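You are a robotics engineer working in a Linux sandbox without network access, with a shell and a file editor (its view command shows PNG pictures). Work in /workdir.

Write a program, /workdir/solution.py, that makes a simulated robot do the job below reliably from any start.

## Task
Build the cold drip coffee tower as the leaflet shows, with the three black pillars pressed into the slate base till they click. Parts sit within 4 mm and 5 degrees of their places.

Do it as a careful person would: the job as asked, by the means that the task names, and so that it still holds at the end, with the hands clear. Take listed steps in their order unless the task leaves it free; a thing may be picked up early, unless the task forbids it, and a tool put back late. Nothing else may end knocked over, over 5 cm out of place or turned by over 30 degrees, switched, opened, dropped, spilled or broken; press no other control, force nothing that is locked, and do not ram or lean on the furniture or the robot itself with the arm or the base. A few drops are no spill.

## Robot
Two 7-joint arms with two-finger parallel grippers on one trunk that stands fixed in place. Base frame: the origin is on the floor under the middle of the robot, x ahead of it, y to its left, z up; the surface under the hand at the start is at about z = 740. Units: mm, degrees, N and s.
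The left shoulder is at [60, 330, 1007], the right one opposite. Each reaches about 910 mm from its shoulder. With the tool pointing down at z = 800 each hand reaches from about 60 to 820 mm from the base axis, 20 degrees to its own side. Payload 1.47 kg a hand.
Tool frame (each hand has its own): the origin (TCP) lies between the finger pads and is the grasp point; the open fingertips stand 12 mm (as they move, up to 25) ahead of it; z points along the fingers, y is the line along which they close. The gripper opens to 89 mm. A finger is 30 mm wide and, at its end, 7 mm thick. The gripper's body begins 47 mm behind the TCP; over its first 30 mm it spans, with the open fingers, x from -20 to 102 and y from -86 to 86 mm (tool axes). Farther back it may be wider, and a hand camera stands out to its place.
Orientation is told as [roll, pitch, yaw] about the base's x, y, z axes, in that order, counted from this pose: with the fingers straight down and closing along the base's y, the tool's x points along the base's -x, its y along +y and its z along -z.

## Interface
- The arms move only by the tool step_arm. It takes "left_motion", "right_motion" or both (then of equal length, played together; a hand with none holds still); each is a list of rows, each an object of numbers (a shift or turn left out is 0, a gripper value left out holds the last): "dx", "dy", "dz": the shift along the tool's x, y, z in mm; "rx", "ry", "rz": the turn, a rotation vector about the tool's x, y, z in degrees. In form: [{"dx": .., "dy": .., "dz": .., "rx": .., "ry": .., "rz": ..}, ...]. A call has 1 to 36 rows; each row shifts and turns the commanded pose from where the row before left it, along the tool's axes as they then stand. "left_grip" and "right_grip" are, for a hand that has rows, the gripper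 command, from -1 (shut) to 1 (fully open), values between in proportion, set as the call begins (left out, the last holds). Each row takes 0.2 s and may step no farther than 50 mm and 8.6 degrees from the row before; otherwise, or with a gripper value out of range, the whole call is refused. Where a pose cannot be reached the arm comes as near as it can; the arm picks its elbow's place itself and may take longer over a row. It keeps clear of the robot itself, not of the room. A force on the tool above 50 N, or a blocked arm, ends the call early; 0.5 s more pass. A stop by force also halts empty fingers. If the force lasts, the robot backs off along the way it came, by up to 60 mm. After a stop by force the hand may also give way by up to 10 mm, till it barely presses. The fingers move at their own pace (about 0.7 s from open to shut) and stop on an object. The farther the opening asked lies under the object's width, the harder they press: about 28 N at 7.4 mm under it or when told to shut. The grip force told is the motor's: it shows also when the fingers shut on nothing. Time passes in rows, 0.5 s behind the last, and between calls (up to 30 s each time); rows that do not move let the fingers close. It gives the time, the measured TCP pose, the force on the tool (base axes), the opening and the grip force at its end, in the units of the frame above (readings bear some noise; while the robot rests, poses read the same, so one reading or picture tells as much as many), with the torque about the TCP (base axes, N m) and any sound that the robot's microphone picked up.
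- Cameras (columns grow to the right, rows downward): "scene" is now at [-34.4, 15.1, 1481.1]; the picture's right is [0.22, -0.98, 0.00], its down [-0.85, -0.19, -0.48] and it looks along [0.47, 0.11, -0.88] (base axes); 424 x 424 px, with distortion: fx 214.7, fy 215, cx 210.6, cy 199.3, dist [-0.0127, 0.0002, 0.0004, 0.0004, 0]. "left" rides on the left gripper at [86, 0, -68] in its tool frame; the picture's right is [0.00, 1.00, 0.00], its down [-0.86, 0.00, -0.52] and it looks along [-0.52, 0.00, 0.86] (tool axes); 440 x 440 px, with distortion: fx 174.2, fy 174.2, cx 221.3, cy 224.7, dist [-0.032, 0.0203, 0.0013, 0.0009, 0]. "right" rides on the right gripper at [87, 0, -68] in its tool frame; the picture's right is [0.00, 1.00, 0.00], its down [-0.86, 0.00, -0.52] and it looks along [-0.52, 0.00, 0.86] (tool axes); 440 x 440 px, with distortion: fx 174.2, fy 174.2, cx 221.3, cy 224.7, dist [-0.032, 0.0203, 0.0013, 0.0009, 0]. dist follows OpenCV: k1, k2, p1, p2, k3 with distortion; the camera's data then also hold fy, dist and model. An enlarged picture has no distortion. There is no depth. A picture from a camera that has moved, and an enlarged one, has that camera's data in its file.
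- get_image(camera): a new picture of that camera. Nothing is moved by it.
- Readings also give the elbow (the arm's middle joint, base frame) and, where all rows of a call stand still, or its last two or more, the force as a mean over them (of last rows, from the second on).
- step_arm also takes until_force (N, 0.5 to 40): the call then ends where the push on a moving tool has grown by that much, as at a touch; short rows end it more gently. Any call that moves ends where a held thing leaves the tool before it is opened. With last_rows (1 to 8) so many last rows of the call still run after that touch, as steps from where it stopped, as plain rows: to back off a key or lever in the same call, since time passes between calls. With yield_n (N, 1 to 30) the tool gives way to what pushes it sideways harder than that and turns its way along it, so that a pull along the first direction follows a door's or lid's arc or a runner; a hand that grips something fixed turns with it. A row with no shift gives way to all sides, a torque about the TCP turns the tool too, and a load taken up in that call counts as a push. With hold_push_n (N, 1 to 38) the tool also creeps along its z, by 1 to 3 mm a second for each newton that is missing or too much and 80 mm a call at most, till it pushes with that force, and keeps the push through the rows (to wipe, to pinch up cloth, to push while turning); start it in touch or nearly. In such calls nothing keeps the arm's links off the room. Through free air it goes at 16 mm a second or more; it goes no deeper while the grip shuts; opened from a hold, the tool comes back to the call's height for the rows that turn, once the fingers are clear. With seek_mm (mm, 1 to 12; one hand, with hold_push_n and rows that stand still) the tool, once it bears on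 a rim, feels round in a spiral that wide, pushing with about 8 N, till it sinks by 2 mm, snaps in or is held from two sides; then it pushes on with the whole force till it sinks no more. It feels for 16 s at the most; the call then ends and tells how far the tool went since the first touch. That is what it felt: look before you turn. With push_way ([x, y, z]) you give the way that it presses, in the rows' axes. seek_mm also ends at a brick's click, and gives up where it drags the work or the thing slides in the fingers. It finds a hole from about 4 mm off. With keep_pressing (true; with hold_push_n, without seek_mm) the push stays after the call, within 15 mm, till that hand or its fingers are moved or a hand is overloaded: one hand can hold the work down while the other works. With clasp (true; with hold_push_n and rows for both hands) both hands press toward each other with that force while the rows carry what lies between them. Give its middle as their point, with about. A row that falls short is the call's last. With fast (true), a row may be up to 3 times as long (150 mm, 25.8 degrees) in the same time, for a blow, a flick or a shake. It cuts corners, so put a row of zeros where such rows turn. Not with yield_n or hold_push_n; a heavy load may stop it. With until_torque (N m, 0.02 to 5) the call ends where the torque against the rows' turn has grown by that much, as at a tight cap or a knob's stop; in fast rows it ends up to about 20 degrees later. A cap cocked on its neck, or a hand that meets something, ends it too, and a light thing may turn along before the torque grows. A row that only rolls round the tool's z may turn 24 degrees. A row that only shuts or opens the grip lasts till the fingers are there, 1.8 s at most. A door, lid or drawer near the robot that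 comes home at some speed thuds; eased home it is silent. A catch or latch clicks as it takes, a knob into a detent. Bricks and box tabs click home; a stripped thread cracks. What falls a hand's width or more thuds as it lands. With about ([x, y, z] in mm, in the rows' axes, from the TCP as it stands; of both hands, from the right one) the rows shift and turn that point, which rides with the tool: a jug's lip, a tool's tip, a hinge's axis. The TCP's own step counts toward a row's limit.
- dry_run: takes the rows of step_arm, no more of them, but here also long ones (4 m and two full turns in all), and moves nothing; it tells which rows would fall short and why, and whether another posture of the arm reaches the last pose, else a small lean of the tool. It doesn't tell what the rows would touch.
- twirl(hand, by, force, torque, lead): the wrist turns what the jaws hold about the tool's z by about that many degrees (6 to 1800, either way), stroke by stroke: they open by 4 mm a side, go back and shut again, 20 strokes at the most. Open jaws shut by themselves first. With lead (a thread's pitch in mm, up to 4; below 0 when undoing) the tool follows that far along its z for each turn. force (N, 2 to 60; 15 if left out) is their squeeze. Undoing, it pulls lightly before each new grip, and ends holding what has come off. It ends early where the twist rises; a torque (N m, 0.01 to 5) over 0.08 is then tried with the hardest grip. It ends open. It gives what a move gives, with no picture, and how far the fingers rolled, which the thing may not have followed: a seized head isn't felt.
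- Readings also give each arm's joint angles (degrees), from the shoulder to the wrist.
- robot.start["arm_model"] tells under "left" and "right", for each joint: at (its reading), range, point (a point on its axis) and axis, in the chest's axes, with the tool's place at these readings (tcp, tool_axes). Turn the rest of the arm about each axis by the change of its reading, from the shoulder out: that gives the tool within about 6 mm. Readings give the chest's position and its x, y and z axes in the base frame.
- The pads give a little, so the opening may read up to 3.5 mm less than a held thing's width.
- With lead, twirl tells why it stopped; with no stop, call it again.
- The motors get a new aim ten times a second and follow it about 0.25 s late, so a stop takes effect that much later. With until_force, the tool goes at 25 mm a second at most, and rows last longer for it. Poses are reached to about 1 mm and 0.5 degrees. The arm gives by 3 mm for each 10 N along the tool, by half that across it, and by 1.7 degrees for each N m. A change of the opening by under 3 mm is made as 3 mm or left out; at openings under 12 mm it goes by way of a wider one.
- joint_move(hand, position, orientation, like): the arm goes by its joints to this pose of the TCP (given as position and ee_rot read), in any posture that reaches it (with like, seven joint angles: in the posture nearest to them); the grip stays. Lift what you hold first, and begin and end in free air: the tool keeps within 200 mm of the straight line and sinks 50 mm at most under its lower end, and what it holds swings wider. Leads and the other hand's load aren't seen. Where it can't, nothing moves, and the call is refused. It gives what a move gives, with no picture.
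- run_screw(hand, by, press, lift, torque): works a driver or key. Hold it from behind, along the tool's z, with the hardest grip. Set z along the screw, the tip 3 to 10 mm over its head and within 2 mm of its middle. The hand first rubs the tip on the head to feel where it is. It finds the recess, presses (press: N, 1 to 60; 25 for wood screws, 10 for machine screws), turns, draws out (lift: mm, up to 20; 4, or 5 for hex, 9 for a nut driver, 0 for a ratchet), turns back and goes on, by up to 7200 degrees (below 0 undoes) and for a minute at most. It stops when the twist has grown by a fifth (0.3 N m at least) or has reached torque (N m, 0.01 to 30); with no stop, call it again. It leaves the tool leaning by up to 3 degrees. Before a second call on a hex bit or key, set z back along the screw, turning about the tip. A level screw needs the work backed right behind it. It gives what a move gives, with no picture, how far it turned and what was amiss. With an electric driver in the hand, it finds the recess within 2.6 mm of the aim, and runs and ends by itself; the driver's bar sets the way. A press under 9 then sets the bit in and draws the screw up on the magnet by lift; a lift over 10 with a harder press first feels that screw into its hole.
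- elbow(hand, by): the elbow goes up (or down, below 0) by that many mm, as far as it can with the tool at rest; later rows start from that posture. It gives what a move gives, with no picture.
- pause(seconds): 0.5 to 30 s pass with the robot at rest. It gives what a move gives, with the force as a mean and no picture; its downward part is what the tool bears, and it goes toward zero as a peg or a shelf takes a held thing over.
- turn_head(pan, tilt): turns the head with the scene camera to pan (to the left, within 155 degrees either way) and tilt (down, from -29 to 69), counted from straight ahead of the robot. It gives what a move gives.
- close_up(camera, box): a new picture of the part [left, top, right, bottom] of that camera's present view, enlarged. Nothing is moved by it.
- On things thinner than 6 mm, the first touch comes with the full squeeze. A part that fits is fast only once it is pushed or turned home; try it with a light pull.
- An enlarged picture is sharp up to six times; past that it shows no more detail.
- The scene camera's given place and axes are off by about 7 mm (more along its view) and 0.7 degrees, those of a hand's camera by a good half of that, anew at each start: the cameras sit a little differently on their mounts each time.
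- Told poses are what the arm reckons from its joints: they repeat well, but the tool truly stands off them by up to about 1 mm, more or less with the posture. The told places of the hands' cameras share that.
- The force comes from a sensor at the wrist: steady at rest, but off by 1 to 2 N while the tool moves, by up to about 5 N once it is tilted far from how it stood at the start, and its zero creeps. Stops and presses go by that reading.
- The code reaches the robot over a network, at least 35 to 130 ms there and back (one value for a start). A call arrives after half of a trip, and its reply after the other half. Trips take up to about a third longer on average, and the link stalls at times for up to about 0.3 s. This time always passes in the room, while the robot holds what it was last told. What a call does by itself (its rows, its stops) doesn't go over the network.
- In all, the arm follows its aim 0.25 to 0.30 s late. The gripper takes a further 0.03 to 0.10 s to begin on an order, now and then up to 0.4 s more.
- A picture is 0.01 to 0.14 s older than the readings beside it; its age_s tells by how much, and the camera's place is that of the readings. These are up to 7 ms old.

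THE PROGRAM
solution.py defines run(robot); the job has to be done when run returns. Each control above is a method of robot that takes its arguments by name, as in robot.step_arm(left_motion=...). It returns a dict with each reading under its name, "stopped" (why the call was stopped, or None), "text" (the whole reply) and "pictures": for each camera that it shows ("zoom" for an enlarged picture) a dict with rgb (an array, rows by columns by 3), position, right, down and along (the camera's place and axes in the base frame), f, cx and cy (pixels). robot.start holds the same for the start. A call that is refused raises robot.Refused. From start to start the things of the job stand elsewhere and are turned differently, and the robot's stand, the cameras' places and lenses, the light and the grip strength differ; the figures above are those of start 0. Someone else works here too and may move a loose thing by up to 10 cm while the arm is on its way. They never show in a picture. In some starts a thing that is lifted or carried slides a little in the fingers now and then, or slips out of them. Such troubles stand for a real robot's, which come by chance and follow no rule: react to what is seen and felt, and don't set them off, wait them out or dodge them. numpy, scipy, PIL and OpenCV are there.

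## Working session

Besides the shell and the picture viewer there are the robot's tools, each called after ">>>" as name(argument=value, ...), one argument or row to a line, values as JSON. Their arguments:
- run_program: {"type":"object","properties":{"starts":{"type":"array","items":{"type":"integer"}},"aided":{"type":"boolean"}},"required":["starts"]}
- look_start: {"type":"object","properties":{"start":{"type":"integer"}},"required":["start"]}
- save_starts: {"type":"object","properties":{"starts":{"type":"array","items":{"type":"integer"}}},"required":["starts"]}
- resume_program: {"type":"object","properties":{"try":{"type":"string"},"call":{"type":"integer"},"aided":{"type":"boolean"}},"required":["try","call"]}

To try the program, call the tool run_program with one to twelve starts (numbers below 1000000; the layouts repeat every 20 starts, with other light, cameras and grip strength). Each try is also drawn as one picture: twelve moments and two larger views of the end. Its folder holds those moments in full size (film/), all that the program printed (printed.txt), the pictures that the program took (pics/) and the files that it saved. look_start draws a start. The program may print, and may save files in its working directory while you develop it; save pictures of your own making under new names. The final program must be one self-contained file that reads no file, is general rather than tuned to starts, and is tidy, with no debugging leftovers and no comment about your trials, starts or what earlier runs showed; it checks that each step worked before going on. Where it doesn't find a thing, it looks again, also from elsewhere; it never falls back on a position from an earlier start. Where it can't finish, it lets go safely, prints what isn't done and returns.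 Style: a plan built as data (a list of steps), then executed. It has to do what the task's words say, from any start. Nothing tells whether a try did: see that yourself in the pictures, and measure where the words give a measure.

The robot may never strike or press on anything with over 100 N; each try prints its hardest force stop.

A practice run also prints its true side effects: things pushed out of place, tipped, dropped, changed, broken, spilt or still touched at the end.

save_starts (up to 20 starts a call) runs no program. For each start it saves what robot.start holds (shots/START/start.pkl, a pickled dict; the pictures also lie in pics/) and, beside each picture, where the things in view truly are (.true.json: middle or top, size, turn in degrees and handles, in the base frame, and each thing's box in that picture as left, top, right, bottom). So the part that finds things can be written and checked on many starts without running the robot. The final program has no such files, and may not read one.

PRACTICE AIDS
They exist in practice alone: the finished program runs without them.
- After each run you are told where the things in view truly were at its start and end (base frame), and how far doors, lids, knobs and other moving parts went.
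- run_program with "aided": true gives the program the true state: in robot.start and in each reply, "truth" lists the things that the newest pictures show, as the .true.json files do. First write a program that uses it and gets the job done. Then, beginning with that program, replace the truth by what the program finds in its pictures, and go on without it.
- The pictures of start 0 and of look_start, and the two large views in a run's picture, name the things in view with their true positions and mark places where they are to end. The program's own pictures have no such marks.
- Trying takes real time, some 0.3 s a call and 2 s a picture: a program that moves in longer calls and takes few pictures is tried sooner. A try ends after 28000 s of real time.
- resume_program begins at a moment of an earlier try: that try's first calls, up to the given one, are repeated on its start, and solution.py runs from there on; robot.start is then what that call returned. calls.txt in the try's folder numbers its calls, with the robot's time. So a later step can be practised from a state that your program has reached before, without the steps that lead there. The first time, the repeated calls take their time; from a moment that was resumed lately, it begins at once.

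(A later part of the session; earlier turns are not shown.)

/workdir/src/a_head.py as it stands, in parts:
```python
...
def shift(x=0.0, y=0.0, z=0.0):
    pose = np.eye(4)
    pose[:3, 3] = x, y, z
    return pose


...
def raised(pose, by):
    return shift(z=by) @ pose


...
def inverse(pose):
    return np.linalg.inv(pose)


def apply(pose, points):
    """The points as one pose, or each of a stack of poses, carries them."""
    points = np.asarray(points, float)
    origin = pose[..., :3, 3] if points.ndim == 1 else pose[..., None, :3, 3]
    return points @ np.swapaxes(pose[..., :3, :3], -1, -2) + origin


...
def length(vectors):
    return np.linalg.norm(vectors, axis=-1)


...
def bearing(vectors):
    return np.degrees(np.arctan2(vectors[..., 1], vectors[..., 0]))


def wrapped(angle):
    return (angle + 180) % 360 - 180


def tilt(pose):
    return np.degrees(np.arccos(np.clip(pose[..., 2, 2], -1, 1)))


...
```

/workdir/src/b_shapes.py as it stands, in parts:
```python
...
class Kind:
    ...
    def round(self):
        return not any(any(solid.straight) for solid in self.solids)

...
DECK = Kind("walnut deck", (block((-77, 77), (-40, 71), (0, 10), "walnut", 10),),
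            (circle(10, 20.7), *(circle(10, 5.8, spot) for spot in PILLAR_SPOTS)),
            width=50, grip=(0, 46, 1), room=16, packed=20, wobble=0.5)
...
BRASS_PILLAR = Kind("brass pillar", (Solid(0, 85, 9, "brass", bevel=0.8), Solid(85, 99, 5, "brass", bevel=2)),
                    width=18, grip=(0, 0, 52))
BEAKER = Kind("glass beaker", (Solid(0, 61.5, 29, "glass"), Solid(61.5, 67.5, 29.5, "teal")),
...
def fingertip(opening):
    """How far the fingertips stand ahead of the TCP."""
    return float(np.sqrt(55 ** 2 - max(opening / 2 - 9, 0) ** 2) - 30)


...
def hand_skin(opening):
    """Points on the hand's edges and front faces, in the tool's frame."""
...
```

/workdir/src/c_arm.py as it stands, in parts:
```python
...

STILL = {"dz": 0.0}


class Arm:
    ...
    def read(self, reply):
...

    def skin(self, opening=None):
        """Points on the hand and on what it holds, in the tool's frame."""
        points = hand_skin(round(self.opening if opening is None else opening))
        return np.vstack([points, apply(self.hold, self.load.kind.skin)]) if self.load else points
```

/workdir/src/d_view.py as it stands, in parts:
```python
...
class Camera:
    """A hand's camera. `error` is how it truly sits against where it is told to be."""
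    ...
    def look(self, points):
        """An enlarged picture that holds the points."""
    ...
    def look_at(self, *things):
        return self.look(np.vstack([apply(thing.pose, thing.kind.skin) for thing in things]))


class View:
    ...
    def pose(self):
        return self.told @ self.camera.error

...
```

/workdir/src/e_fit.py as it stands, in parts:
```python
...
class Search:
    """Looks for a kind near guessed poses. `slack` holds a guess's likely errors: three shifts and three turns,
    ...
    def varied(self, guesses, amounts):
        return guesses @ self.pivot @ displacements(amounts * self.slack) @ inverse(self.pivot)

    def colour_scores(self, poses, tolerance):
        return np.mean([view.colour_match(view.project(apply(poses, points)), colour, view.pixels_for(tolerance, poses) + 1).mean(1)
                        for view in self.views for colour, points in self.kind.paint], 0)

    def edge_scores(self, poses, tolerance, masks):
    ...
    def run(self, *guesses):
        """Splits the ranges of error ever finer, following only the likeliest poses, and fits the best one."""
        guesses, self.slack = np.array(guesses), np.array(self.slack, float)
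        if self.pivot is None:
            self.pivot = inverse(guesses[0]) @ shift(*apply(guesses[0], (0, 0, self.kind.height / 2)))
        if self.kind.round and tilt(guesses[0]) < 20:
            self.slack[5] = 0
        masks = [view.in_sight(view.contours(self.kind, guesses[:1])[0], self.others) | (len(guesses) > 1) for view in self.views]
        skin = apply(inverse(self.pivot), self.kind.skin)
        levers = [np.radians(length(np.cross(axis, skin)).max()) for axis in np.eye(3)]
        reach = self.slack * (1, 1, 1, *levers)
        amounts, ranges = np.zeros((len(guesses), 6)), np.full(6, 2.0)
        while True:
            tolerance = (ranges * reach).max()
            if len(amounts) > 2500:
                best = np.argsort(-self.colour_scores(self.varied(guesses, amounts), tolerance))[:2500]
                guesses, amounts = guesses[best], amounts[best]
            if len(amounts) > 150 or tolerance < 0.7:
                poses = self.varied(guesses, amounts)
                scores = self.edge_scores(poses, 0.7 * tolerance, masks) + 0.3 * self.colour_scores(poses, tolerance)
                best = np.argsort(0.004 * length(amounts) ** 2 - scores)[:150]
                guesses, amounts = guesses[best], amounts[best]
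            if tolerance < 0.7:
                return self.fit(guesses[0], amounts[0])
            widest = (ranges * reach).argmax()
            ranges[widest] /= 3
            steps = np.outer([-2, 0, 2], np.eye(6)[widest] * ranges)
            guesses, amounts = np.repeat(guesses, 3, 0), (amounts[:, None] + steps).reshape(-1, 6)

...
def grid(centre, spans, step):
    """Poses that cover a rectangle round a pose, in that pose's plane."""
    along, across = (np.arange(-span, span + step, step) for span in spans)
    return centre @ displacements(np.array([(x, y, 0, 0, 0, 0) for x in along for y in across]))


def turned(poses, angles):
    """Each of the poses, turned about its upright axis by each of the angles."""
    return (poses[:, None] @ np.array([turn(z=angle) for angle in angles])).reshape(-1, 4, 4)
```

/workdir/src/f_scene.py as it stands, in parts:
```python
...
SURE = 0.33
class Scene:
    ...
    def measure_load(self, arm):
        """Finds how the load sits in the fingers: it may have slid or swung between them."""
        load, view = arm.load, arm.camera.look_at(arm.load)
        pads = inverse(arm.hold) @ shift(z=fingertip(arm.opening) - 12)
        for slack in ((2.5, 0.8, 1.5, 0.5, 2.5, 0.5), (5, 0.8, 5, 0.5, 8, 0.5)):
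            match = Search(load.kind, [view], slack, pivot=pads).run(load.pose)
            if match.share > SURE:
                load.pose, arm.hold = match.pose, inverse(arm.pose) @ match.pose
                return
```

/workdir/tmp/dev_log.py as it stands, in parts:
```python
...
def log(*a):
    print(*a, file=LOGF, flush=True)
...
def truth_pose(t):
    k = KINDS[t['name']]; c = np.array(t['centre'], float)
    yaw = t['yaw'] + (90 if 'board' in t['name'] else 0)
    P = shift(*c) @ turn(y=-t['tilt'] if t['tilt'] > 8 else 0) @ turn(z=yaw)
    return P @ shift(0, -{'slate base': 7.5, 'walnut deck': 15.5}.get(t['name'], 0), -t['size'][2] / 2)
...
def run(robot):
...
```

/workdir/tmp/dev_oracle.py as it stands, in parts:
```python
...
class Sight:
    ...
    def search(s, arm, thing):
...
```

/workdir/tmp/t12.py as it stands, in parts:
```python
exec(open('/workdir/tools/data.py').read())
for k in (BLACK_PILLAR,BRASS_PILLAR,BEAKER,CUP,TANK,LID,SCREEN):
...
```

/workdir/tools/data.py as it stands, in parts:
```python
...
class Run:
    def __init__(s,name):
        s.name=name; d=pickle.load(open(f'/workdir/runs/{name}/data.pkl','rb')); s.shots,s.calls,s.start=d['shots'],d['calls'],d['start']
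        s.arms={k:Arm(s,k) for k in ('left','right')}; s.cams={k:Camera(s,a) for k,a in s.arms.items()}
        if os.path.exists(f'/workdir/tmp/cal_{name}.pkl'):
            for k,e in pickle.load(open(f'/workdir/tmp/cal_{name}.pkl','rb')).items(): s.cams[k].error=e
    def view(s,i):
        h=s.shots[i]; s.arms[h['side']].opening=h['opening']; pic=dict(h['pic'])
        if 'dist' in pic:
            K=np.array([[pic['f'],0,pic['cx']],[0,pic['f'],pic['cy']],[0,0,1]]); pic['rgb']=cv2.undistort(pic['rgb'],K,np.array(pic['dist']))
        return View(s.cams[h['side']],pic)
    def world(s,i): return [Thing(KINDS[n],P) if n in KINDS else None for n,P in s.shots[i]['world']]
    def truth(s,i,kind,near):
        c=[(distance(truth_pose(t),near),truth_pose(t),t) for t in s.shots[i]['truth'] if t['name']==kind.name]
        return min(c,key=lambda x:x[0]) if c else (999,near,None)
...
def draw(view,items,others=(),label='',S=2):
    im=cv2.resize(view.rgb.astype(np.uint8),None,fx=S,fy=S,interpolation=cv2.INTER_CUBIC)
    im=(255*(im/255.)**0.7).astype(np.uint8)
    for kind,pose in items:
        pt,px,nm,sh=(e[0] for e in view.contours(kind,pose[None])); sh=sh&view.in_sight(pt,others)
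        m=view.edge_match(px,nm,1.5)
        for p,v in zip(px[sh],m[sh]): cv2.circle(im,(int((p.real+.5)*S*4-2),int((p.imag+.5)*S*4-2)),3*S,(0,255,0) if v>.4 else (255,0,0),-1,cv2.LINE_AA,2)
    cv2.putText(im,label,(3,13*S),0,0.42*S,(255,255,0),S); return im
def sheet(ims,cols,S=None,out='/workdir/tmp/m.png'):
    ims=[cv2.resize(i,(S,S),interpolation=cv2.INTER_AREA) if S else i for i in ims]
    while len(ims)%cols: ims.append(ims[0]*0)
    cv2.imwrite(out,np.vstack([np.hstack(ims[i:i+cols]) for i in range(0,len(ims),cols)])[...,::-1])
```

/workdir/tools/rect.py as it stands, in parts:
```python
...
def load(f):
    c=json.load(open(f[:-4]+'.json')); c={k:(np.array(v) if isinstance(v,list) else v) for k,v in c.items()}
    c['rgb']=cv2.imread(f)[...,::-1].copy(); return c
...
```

```bash
cd /workdir && sed -n '/CARRY_OUT second brass/,$p' runs/014_start8/log.txt | cut -c1-260 | sed -n '1,75p'
```

```text
CARRY_OUT second brass pillar 
  #233 448.6 r n20  [436.2, -60.9, 888.7] [0.2, 0.3, -60.7] F [0.2, 0.0, 0.0] M [0.01, 0.03, -0.01] op 41.5 J [41, 4, -6, 126, 1, 50, -84] 
  #234 448.6 close_up right
    see[52] brass pillar share 0.66 n163 col 0.78 moved [-0.8 -1.3  0.1] tilt 0.2 err [ 0.3 -0.6  0.6] ttilt 0 0s
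  #235 449.9 r n2  [435.6, -62.0, 888.9] [0.2, 0.2, -60.8] F [0.2, 0.0, 0.2] M [0.01, 0.03, -0.01] op 41.5 J [41, 4, -6, 126, 1, 50, -84] 
  #236 453.3 r n14 {'until_force': 6} [435.3, -61.4, 824.5] [0.2, 0.2, -60.8] F [0.2, -0.2, 0.3] M [0.04, 0.02, -0.01] op 41.5 J [40, 11, -5, 130, 2, 40, -85] 
  #237 454.6 r n1 {'right_grip': -1.0} [435.2, -61.4, 824.7] [0.1, 0.2, -60.8] F [0.0, -0.2, 0.4] M [0.04, 0.03, -0.01] op 18.0 J [40, 11, -5, 130, 2, 40, -85] 
  #238 457.0 r n9 {'until_force': 10} [435.1, -61.8, 853.3] [0.2, 0.2, -60.8] F [0.3, -0.3, -0.8] M [0.06, 0.03, -0.01] op 18.0 J [40, 7, -5, 128, 1, 44, -85] 
  #239 462.9 r n25  [487.4, 101.7, 1017.2] [0.1, 0.1, 110.2] F [0.2, -0.2, -0.6] M [0.04, 0.03, -0.01] op 18.0 J [60, 29, -21, 72, 10, 82, 110] 
  #240 462.9 close_up right
    see[53] black pillar share 0.70 n42 col 0.36 moved [ 0.5 -0.1 -0. ] tilt 0.2 err [0.8 0.3 0.5] ttilt 0 0s
  #241 462.9 close_up right
    see[54] brass pillar share 0.59 n150 col 0.56 moved [0.4 0.1 0.4] tilt 0.4 err [-0.3 -0.1 -0.4] ttilt 0 0s
  #242 465.4 r n5  [505.0, 54.4, 976.7] [0.1, -0.3, 109.9] F [0.4, -0.1, -0.7] M [0.04, 0.06, -0.01] op 18.0 J [60, 25, -25, 85, 11, 73, 104] 
  #243 467.0 r n5 {'until_force': 6} [505.3, 55.0, 961.5] [0.1, -0.3, 109.9] F [0.2, -0.2, -0.4] M [0.04, 0.02, -0.01] op 18.0 J [60, 25, -24, 87, 11, 70, 104] 
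LOWER right  
  #244 470.9 r n18 {'until_force': 3.5} [505.3, 55.5, 945.7] [0.1, -0.3, 109.9] F [0.5, -0.3, 0.5] M [0.09, 0.0, 0.0] op 18.0 J [60, 26, -24, 88, 11, 68, 104] stopped in row 17 (right hand): touch
  #245 472.0 r n1 {'right_grip': -0.06} [505.3, 55.5, 945.6] [0.1, -0.3, 109.9] F [0.4, -0.3, 0.1] M [0.07, 0.06, 0.0] op 41.5 J [60, 26, -24, 88, 11, 68, 104] 
  #246 475.0 r n12  [505.6, 54.8, 1010.8] [0.1, -0.3, 109.9] F [0.3, -0.3, 0.0] M [0.05, 0.05, 0.0] op 41.5 J [59, 24, -24, 80, 10, 78, 105] 
  #247 475.0 close_up right
    see[55] brass pillar share 0.64 n163 col 0.60 moved [0.3 0.2 0. ] tilt 0.2 err [-0.1  0.1  0.1] ttilt 0 0s
    misplaced 0.9
CARRY_OUT third brass pillar 
  #248 479.9 r n10  [651.9, -63.8, 889.8] [0.3, 11.7, 179.6] F [0.2, -0.2, 0.0] M [0.03, 0.02, 0.01] op 41.5 J [38, 32, -15, 90, 3, 48, 24] 
  #249 479.9 close_up right
    see[56] brass pillar share 0.67 n163 col 0.69 moved [-1.8 -0.3  0.1] tilt 0.2 err [-0.  -0.3  0.6] ttilt 0 0s
  #250 481.3 r n2  [649.4, -63.8, 890.3] [0.2, 11.7, 179.5] F [0.1, -0.2, 0.1] M [0.01, 0.01, 0.02] op 41.5 J [38, 32, -15, 91, 3, 48, 24] 
  #251 485.0 r n15 {'until_force': 6} [649.6, -63.7, 824.1] [0.2, 11.7, 179.5] F [0.1, -0.3, 0.5] M [0.04, 0.04, 0.02] op 41.5 J [37, 37, -14, 94, 4, 40, 24] 
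  #252 486.2 r n1 {'right_grip': -1.0} [649.5, -63.6, 824.1] [0.1, 11.7, 179.5] F [0.2, 0.0, 0.2] M [0.08, 0.02, 0.02] op 18.0 J [37, 37, -14, 94, 4, 40, 24] 
  #253 488.7 r n9 {'until_force': 10} [649.0, -64.3, 851.6] [0.2, 11.7, 179.5] F [0.3, -0.1, -0.4] M [0.02, 0.04, 0.01] op 18.0 J [37, 34, -14, 93, 4, 43, 24] 
  #254 493.4 r n19  [463.2, 104.9, 1021.5] [0.2, 12.3, -119.8] F [1.1, -1.0, 6.2] M [-0.05, -0.07, 0.02] op 18.0 J [44, 13, 2, 95, 3, 60, -15] 
FAILURE in put the right arm did not get through (it fell short)
BACK_OFF 
  #255 495.0 r n0 {'seconds': 1} [462.8, 105.1, 1021.5] [0.1, 12.3, -119.8] F [1.0, -0.8, 6.1] M [-0.02, -0.02, 0.02] op 18.0 J [44, 13, 2, 95, 3, 60, -15] 
  #256 496.6 r n0 {'seconds': 1} [462.6, 105.2, 1021.4] [0.0, 12.3, -119.8] F [0.7, -0.5, 6.0] M [-0.01, -0.01, 0.02] op 18.0 J [44, 13, 2, 95, 3, 60, -15] 
CARRY_OUT third brass pillar 
  #257 497.8 r n2  [462.9, 106.7, 1021.1] [0.0, 12.5, -119.8] F [1.8, 0.0, 10.3] M [0.05, -0.04, 0.02] op 18.0 J [44, 13, 2, 95, 3, 60, -15] 
FAILURE in put the right arm did not get through (it fell short)
BACK_OFF 
  #258 499.4 r n0 {'seconds': 1} [462.5, 106.7, 1021.1] [-0.1, 12.4, -119.8] F [1.0, -0.3, 10.0] M [0.07, -0.03, 0.02] op 18.0 J [44, 13, 2, 95, 3, 60, -15] 
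  #259 501.0 r n0 {'seconds': 1} [462.3, 106.7, 1021.1] [-0.2, 12.3, -119.8] F [0.7, -0.1, 10.1] M [0.03, 0.0, 0.01] op 18.0 J [44, 13, 2, 95, 3, 60, -15] 
CARRY_OUT third brass pillar 
  #260 502.2 r n2  [462.2, 106.8, 1021.0] [-0.1, 12.2, -120.2] F [1.0, 0.5, 14.3] M [0.08, 0.04, 0.01] op 18.0 J [44, 14, 2, 95, 3, 60, -14] 
FAILURE in put the right arm did not get through (it fell short)
BACK_OFF 
  #261 503.8 r n0 {'seconds': 1} [462.2, 106.7, 1020.9] [-0.1, 12.1, -120.2] F [1.0, 0.2, 14.3] M [0.08, 0.06, 0.02] op 18.0 J [44, 14, 2, 95, 3, 60, -14] 
  #262 505.4 r n0 {'seconds': 1} [462.2, 106.7, 1020.9] [-0.1, 12.1, -120.2] F [1.1, -0.1, 14.3] M [0.11, 0.06, 0.02] op 18.0 J [44, 14, 2, 95, 3, 60, -14] 
CARRY_OUT third brass pillar 
  #263 506.6 r n2  [463.1, 106.9, 1020.4] [-0.1, 12.5, -120.1] F [0.9, 1.1, 18.1] M [0.12, 0.01, 0.0] op 18.0 J [44, 13, 2, 95, 3, 59, -15] 
  #264 506.6 close_up right
    see[57] black pillar share 0.78 n42 col 0.15 moved [-1.5 -0.3  0. ] tilt 0.5 err [-0.  -0.4  0.1] ttilt 0 0s
  #265 506.6 close_up right
    see[58] brass pillar share 0.31 n164 col 0.25 moved [ 0.2 -0.7 -0.1] tilt 0.0 err [ 0.   0.  21.8] ttilt 3 0s
    see[58] brass pillar share 0.51 n160 col 0.35 moved [ 1.7  1.8 -9.6] tilt 7.8 err [ 1.6  2.6 12.2] ttilt 3 0s
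  #266 508.9 r n2  [462.1, 104.9, 1020.7] [-0.1, 11.7, -120.1] F [1.3, 0.6, 6.7] M [0.14, -0.05, 0.02] op 18.0 J [44, 14, 2, 95, 3, 61, -14] 
FAILURE in put the right arm did not get through (it fell short)
BACK_OFF 
  #267 510.5 r n0 {'seconds': 1} [462.1, 104.8, 1020.7] [-0.1, 11.7, -120.2] F [0.9, 0.6, 6.9] M [0.06, -0.05, 0.01] op 18.0 J [44, 14, 2, 94, 2, 61, -14] 
  #268 512.1 r n0 {'seconds': 1} [462.0, 104.8, 1020.7] [-0.1, 11.6, -120.2] F [1.1, 0.6, 7.0] M [0.03, 0.0, 0.01] op 18.0 J [44, 14, 2, 94, 2, 61, -14] 
  #269 513.4 r n3 {'until_force': 10} [461.6, 104.2, 1020.5] [-0.3, 10.9, -120.3] F [0.1, -0.1, -0.2] M [0.01, 0.03, 0.01] op 18.0 J [44, 14, 2, 94, 2, 62, -14] 
FAILURE in back_off the right arm did not get through (it fell short)
BACK_OFF 
  #270 515.0 r n0 {'seconds': 1} [461.7, 104.1, 1020.4] [-0.3, 10.9, -120.3] F [0.2, 0.0, -0.4] M [0.0, 0.04, 0.01] op 18.0 J [44, 14, 2, 94, 2, 62, -14] 
  #271 516.6 r n0 {'seconds': 1} [461.7, 104.1, 1020.4] [-0.3, 10.9, -120.3] F [0.1, -0.1, -0.4] M [0.0, 0.03, 0.0] op 18.0 J [44, 14, 2, 94, 2, 62, -14] 
  #272 517.9 r n3 {'until_force': 10} [461.9, 104.3, 1027.7] [-0.3, 10.9, -120.3] F [0.1, -0.2, -0.5] M [0.03, 0.02, 0.01] op 18.0 J [44, 14, 2, 93, 2, 63, -14] 
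CARRY_OUT third brass pillar 
  #273 519.3 r n3  [456.5, 98.9, 1025.0] [0.5, 20.1, -119.8] F [0.1, -0.3, -0.4] M [0.01, 0.04, 0.02] op 18.0 J [43, 6, 3, 107, 6, 48, -17] 
  #274 519.3 close_up right
    see[59] black pillar share 0.58 n42 col 0.22 moved [-0.1 -0.5  0. ] tilt 0.6 err [-0.1  0.1  0.1] ttilt 0 1s
  #275 519.3 close_up right
    see[60] brass pillar share 0.41 n160 col 0.34 moved [0.2 0.2 0.2] tilt 1.3 err [ 0.8  0.7 12.4] ttilt 7 0s
  #276 521.9 r n4  [481.2, 142.8, 1001.0] [0.2, 18.8, -119.9] F [-0.1, -0.1, -0.1] M [-0.02, 0.02, 0.01] op 18.0 J [48, 17, -1, 95, 6, 49, -16] 
  #277 523.1 r n3  [481.3, 142.8, 984.6] [0.1, 18.7, -120.0] F [-0.2, -0.3, -0.4] M [0.03, -0.01, 0.03] op 18.0 J [48, 18, 0, 97, 6, 47, -16] 
  #278 524.8 r n5 {'until_force': 6} [481.5, 142.7, 969.4] [0.1, 18.7, -120.0] F [0.1, -0.2, -0.2] M [-0.02, 0.06, 0.03] op 18.0 J [47, 19, 0, 99, 6, 45, -16] 
LOWER right  
```

```bash
cd /workdir
python3 - <<'E'
s=open('tools/data.py').read()
s=s.replace("""    def view(s,i):
        h=s.shots[i];""","""    def view(s,i):
        h=s.shots[i]
        if 'error' in h and not os.path.exists(f'/workdir/tmp/cal_{s.name}.pkl'): s.cams[h['side']].error=[g for g in s.shots if g['side']==h['side']][-1]['error']
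        h=s.shots[i];""")
s=s.replace("s.cams={k:Camera(s,a) for k,a in s.arms.items()}","s.cams={k:a.camera for k,a in s.arms.items()}")
open('tools/data.py','w').write(s)
E
cat > tmp/u1.py <<'E'
exec(open('/workdir/tools/data.py').read())
R=Run('014_start5')
for i,h in enumerate(R.shots[:14]): print(i,h['tag'],h['side'],h['pic']['f'])
views=[R.view(8),R.view(9)]
T=[truth_pose(t) for t in R.shots[9]['truth'] if t['name']=='walnut deck']
board=[truth_pose(t) for t in R.shots[9]['truth'] if 'rack' in t['name']][0]
print(board)
ims=[]
for P in T:
    m=Search(DECK,views,(2.5,2.5,1.7,.75,.75,3)).run(P); print(m.share,m.pose[:3,3])
    S=Search(DECK,views,(2.5,2.5,1.7,.75,.75,3))
    g=turned(grid(raised(board,20),(130,90),10),range(0,360,10))
    for tol in (9,):
        c=S.colour_scores(g,tol); near=np.argmin(length(g[:,:3,3]-P[:3,3])+abs(wrapped(bearing(g[:,:3,0])-bearing(P[:3,0]))))
        print(len(g),c[near],(c>c[near]).sum(),np.sort(c)[::-1][[0,100,1000,2500]])
sheet([draw(v,[(DECK,P) for P in T]) for v in views],2,600)
E
python3 tmp/u1.py
```

```text
0 overview left 174.3
1 overview right 174.3
2 survey right 337.3
3 survey right 302.8
4 survey right 455.8
5 survey right 532.4
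6 survey right 338.3
7 survey right 416.1
8 survey left 363.0
9 survey left 328.6
10 survey left 390.6
11 survey left 505.5
12 survey left 319.7
13 survey left 408.0
[[  1.   0.   0. 521.]
 [  0.   1.   0. 425.]
 [  0.   0.   1. 740.]
 [  0.   0.   0.   1.]]
0.6397272329970305 [423.8  464.92 757.76]
18468 0.842880210710032 8 [0.87 0.82 0.78 0.75]
0.6248431470611457 [588.48 466.2  758.36]
18468 0.6829796894722133 7075 [0.87 0.82 0.78 0.75]
```

View /workdir/tmp/m.png

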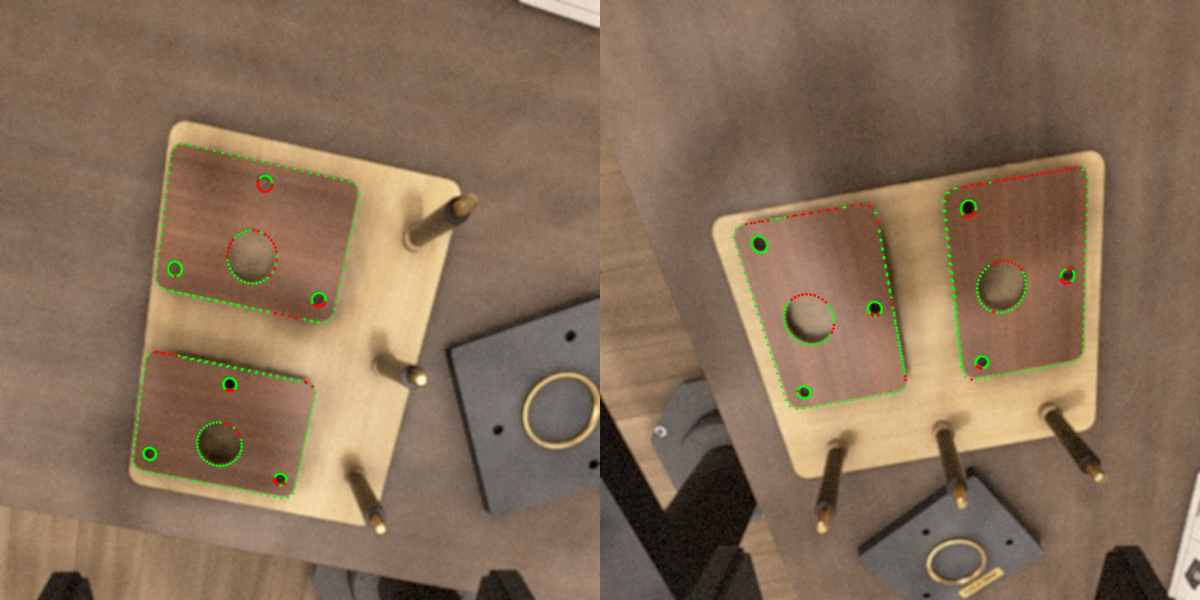

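```bash
cd /workdir && cat > tmp/u2.py <<'E'
exec(open('/workdir/tools/data.py').read())
R=Run('014_start8')
ims=[]
for i in (54,58,60):
    v=R.view(i); h=R.shots[i]; W=R.world(i); load=W[h['load']]
    tool=load.pose@inverse(h['hold'])
    hold=R.shots[58]['hold'] if i>54 else h['hold']
    pads=inverse(hold)@shift(z=fingertip(18)-12)
    P=tool@hold
    best=None
    for d in range(0,40,6):
        for slack in ((2.5, 0.8, 1.5, 0.5, 2.5, 0.5),):
            m=Search(load.kind,[v],slack,pivot=shift(z=d)@pads).run(raised(P,-d))
            print(i,d,round(m.share,2),m.seen,apply(m.pose,(0,0,49.5))-R.truth(i,load.kind,m.pose)[2]['centre'],round(tilt(m.pose),1),R.truth(i,load.kind,m.pose)[2]['tilt'])
            if not best or m.share>best.share: best=m
    ims.append(draw(v,[(load.kind,best.pose)]))
sheet(ims,3,500)
E
python3 tmp/u2.py
```

```text
54 0 0.59 150 [-0.29 -0.12 -0.42] 0.4 0
54 6 0.48 163 [-1.17  2.94 -3.82] 2.1 0
54 12 0.3 157 [ -1.24   2.72 -12.48] 2.8 0
54 18 0.23 162 [ -0.29   0.25 -18.98] 0.2 0
54 24 0.24 156 [ -0.35   0.52 -24.74] 0.1 0
54 30 0.21 153 [ -0.24   0.25 -30.78] 0.1 0
54 36 0.2 149 [ -0.19   0.17 -36.77] 0.1 0
58 0 0.31 164 [ 0.04  0.05 21.77] 0.0 3
58 6 0.35 161 [ 0.38  0.71 15.37] 3.2 3
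58 12 0.33 162 [-0.62 -1.08  9.64] 2.7 3
58 18 0.64 161 [0.43 0.48 2.52] 3.4 3
58 24 0.65 162 [-0.69 -1.19 -2.01] 2.5 3
58 30 0.45 162 [-2.04 -3.04 -7.53] 1.5 3
58 36 0.32 163 [ -0.97  -1.34 -14.19] 0.4 3
60 0 0.35 131 [-1.49 -3.15 21.43] 8.4 7
60 6 0.32 161 [-0.46 -1.46 15.07] 6.2 7
60 12 0.39 158 [0.75 0.47 8.99] 4.2 7
60 18 0.59 162 [0.63 0.1  2.57] 6.6 7
60 24 0.6 163 [-0.15 -1.13 -2.11] 7.6 7
60 30 0.39 164 [-1.29 -2.71 -7.89] 8.8 7
60 36 0.31 159 [ -2.9   -4.14 -13.82] 9.9 7
```

View /workdir/tmp/m.png

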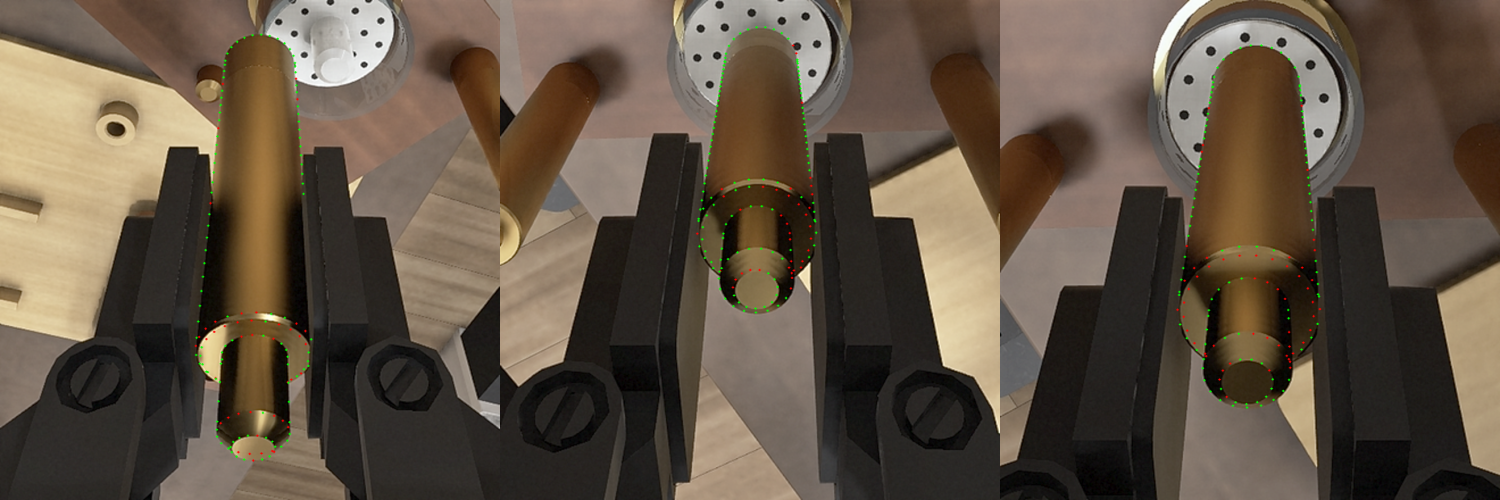

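```bash
cd /workdir && cat > tools/press.py <<'E'
"""press.py RUNDIR...: one line for each press or lowering"""
import sys,re
for run in sys.argv[1:]:
    L=open(run+'/log.txt').read().split('\n'); out=[]
    i=0
    while i<len(L):
        if L[i].startswith('CARRY_OUT'): name=L[i][10:].strip()
        if L[i].startswith(('PRESS_HOME','LOWER')):
            j=i+1; row=[]
            while j<len(L) and (L[j].startswith(('  #','SEEK'))) and '_grip' not in L[j] and 'close_up' not in L[j]:
                if L[j].startswith('SEEK'): row.append('SEEK')
                else:
                    m=re.search(r'\[([-\d.]+), ([-\d.]+), ([-\d.]+)\] \[.*?\] F \[([-\d.]+), ([-\d.]+), ([-\d.]+)\]',L[j]); v=list(map(float,m.groups()))
                    row.append(f"{v[2]:.1f}/{v[5]:.0f}"+('!' if 'snap' in L[j] else '')+(f"(side{max(abs(v[3]),abs(v[4])):.0f})" if max(abs(v[3]),abs(v[4]))>3.5 else ''))
                j+=1
            if len(row)>1: print(run[-12:],name[:12],' '.join(row))
            i=j-1
        i+=1
E
python3 tools/press.py runs/014_start*; grep -h "misplaced" runs/014_start3/log.txt | tr -d '\n'; grep -c . runs/014_start3/log.txt; grep "see\[" runs/014_start3/log.txt | awk '{for(i=1;i<=NF;i++) if($i=="share" && $(i+1)<0.47 && $(i+2)!="n0") print}' | cut -c1-150
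```

```text
s/014_start0 first black  856.9/-4 856.8/2 856.4/4 855.3/5 854.8/8 854.1/10 851.9/10 850.4/10! 850.3/13 850.4/0
s/014_start0 second black 860.2/-0 860.3/4 860.0/7 855.9/3 855.2/4 854.4/8 853.9/10 853.0/14 852.6/16 849.3/13! 849.3/15 849.3/3
s/014_start0 third black  859.4/-1 858.8/3 858.4/5 857.4/7 855.3/7 855.1/10 854.6/13 853.8/15 853.4/18(side4) 853.1/20(side4) 849.3/16! 849.3/18 849.3/2
s/014_start0 drip screen 940.0/1 944.1/-0
s/014_start3 first black  857.7/0 857.6/2 857.4/4 855.4/5 854.6/7 854.1/8 853.6/11 853.2/12 849.5/10! 849.5/12 849.5/3
s/014_start3 second black 858.8/0 858.8/3 858.8/6 858.8/9 858.8/0 SEEK 852.9/1 852.8/3 852.7/6 851.8/8 851.2/10(side4) 849.0/9(side4) 847.7/10!(side4) 847.7/12(side5) 847.7/2
s/014_start3 third black  857.3/-0 857.3/2 856.5/5 854.4/5 854.2/7 853.6/9 853.1/12 852.8/14 852.4/16 848.4/12! 848.3/14 848.3/3
s/014_start3 drip screen 937.1/0 943.8/-0
s/014_start5 first black  855.6/-1 855.6/2 854.6/5 853.1/5 852.6/8 852.1/11 851.5/14 850.6/17 847.5/13! 846.7/16 846.7/-0
s/014_start5 second black 861.3/-0 861.2/3 859.4/3 858.8/6 856.4/4 856.0/7 855.5/10 855.1/12 854.9/15 854.5/17 853.9/20 850.4/16! 850.4/18 850.4/2
s/014_start5 third black  859.1/-1 857.9/1 857.0/3 856.2/5 854.3/6 853.8/9 853.1/12 852.7/14 852.0/16 848.8/14! 848.3/15 848.2/2
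s/014_start8 first black  854.9/-2 854.8/2 853.7/5 852.9/6 852.1/9 851.3/11 849.4/10 847.8/11! 847.8/14 847.8/0
s/014_start8 second black 858.0/-0 858.0/2 857.5/6 855.1/6 855.1/7 854.7/10 854.0/12 853.7/13 853.3/16 852.9/18 849.1/15! 849.1/18 849.1/0
s/014_start8 third black  858.9/-1 858.9/4 858.6/5 858.1/7 856.0/7 855.5/11 855.0/14 854.5/16 853.9/19(side4) 850.6/16! 850.0/17 850.0/0
s/014_start8 drip screen 937.6/0 940.6/0
s/014_start8 third brass  966.7/1 966.6/4 969.2/-1 969.3/-0 969.2/0
s/014_start8 third brass  966.5/1 966.5/4 969.0/-1 969.9/0 969.3/0
s/014_start8 third brass  966.6/1 966.5/3 969.3/-0 969.3/-0 969.2/0 970.1/-0 969.7/-1
s/014_start8 third brass  966.5/1 966.5/4 969.2/-0
s/014_start8 third brass  966.4/1 966.3/3 969.5/-0 969.1/-0 969.7/-0
s/014_start8 third brass  966.4/1 966.3/4 969.6/-1 969.6/-0 969.5/-0
s/014_start8 third brass  966.5/1 966.4/4 969.4/-0 969.9/-0
s/014_start8 third brass  966.7/1 966.7/4 968.9/-0
s/014_start8 third brass  966.4/1 966.3/4 970.3/-0 970.2/-0 970.1/0
s/014_start8 third brass  966.5/0 966.5/4 969.1/-1 970.0/0 969.8/0 969.6/-0 969.8/-0
s/014_start8 third brass  966.4/0 966.3/4 970.0/-0 969.9/-0
s/014_start8 third brass  966.6/1 966.6/4 969.7/-0
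    misplaced 1.4    misplaced 3.4    misplaced 0.8    misplaced 1.1    misplaced 2.0    misplaced 0.6    misplaced 0.7    misplaced 1.3    misplaced 1.1    misplaced 0.4    misplaced 0.9    misplaced 0.9    misplaced 1.1    misplaced 0.6    misplaced 1.3507
    see[1] slate base share 0.44 n691 col 0.39 at [612.6  47.  758.1] tilt 0.0 err [ 5.4 -0.9  3.1] ttilt 0 2s
    see[7] brass pillar share 0.43 n329 col 0.88 at [ 711.8 -106.5  796.4] tilt 0.1 err [ 0.8 -0.5 -0.6] ttilt 0 1s
    see[7] water tank share 0.45 n712 col 0.53 at [ 708.9 -285.6  802. ] tilt 0.3 err [-1.1 -0.6  2. ] ttilt 0 2s
    see[39] black pillar share 0.28 n3 col 0.28 moved [ 0.1 -0.1 -0. ] tilt 0.2 err [-1.8 -0.3 -0.1] ttilt 0 0s
```

```bash
cd /workdir && python3 - <<'E'
import re
def sub(f,a,b,n=1):
    s=open(f).read(); assert s.count(a)>=1,(f,a); open(f,'w').write(s.replace(a,b) if n==0 else s.replace(a,b,n))
sub('src/e_fit.py','''            if len(amounts) > 2500:
                best = np.argsort(-self.colour_scores(self.varied(guesses, amounts), tolerance))[:2500]
                guesses, amounts = guesses[best], amounts[best]
            if len(amounts) > 150 or tolerance < 0.7:
                poses = self.varied(guesses, amounts)
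                scores = self.edge_scores(poses, 0.7 * tolerance, masks) + 0.3 * self.colour_scores(poses, tolerance)
                best = np.argsort(0.004 * length(amounts) ** 2 - scores)[:150]
                guesses, amounts = guesses[best], amounts[best]
''','''            if len(amounts) > 150 or tolerance < 0.7:
                poses = self.varied(guesses, amounts)
                scores = 0.3 * self.colour_scores(poses, tolerance) - 0.004 * length(amounts) ** 2
                likely = np.argsort(-scores)[:20000]
                for batch in np.array_split(likely, 1 + len(likely) // 1000):
                    scores[batch] += self.edge_scores(poses[batch], 0.7 * tolerance, masks)
                best = likely[np.argsort(-scores[likely])[:150]]
                guesses, amounts = guesses[best], amounts[best]
''')
sub('src/b_shapes.py','width=18, grip=(0, 0, 52))','width=18, grip=(0, 0, 42))')
sub('src/c_arm.py','''    def skin(self, opening=None):
        """Points on the hand and on what it holds, in the tool's frame."""
        points = hand_skin(round(self.opening if opening is None else opening))
        return np.vstack([points, apply(self.hold, self.load.kind.skin)]) if self.load else points''','''    def load_space(self):
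        """Points on the load as it was last seen, and as it would be after sliding down in the fingers."""
        return np.vstack([apply(raised(self.load.pose, -slide), self.load.kind.skin) for slide in (0, SLIDE)])

    def skin(self):
        """Points round the hand and what it holds, in the tool's frame."""
        points = hand_skin(round(self.opening))
        return np.vstack([points, apply(inverse(self.pose), self.load_space())]) if self.load else points''')
sub('src/c_arm.py','''STILL = {"dz": 0.0}
''','''STILL = {"dz": 0.0}
SLIDE = 24.0
''')
sub('src/f_scene.py','''        load, view = arm.load, arm.camera.look_at(arm.load)
        pads = inverse(arm.hold) @ shift(z=fingertip(arm.opening) - 12)
        for slack in ((2.5, 0.8, 1.5, 0.5, 2.5, 0.5), (5, 0.8, 5, 0.5, 8, 0.5)):
            match = Search(load.kind, [view], slack, pivot=pads).run(load.pose)
            if match.share > SURE:
                load.pose, arm.hold = match.pose, inverse(arm.pose) @ match.pose
                return''','''        def near(pose, slack=(2.5, 0.8, 1.5, 0.5, 2.5, 0.5)):
            return Search(load.kind, [view], slack, pivot=inverse(pose) @ pads).run(pose)

        load, view = arm.load, arm.camera.look(arm.load_space())
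        pads = arm.pose @ shift(z=fingertip(arm.opening) - 12)
        match = near(load.pose)
        others = [near(raised(load.pose, -slide), (3, 0.8, 3, 1.5, 8, 0.5)) for slide in range(0, 42, 7)]
        other = near(near(max(others, key=lambda other: other.share).pose).pose)
        match = other if other.share > match.share + 0.04 else match
        if match.share > SURE:
            arm.source = arm.source @ inverse(match.pose) @ load.pose
            load.pose, arm.hold = match.pose, inverse(arm.pose) @ match.pose''')
E
cat tmp/t11.py
```

```text
exec(open('/workdir/tools/data.py').read())
_srun=Search.run; OUT=[]
def _s(self,*g):
    m=_srun(self,*g); OUT.append(f"{self.kind.name.split()[-1][:4]}{m.share:.2f}/{self.colour_scores(m.pose[None],0)[0]:.2f}"); return m
Search.run=_s
for name in RUNS[int(sys.argv[1])::2]:
    r=Run(name); t0=time.time(); OUT.clear()
    for c in r.cams.values(): c.error=np.eye(4)
    S=Scene(); W=[t for t in r.world(r.tagged('calib')[-1]) if t]
    S.find_furniture([r.view(i) for i in r.tagged('boards')])
    for side in ('right','left'):
        S.calibrate([r.view(i) for i in r.tagged('calib',side)]); S.find_kit(S.board_of(r.arms[side]),[r.view(i) for i in r.tagged('parts',side)])
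    print(name,f'{time.time()-t0:.0f}s',' '.join(OUT))
    o=[]
    for t in [S.base,*S.boards,*S.parts]:
        w=min((w for w in W if w.kind is t.kind),key=lambda w:distance(w.pose,t.pose)); e=t.middle-w.middle
        o.append(f"{t.kind.name.split()[-2][:4]}:{length(e[:2]):.1f},{e[2]:.1f}"+(f",y{wrapped(bearing(t.pose[:3,0])-bearing(w.pose[:3,0])):.0f}" if not t.kind.round else f",t{tilt(t.pose):.0f}"*bool(tilt(t.pose)>.1)))
    print('   ',' '.join(o),flush=True)
```

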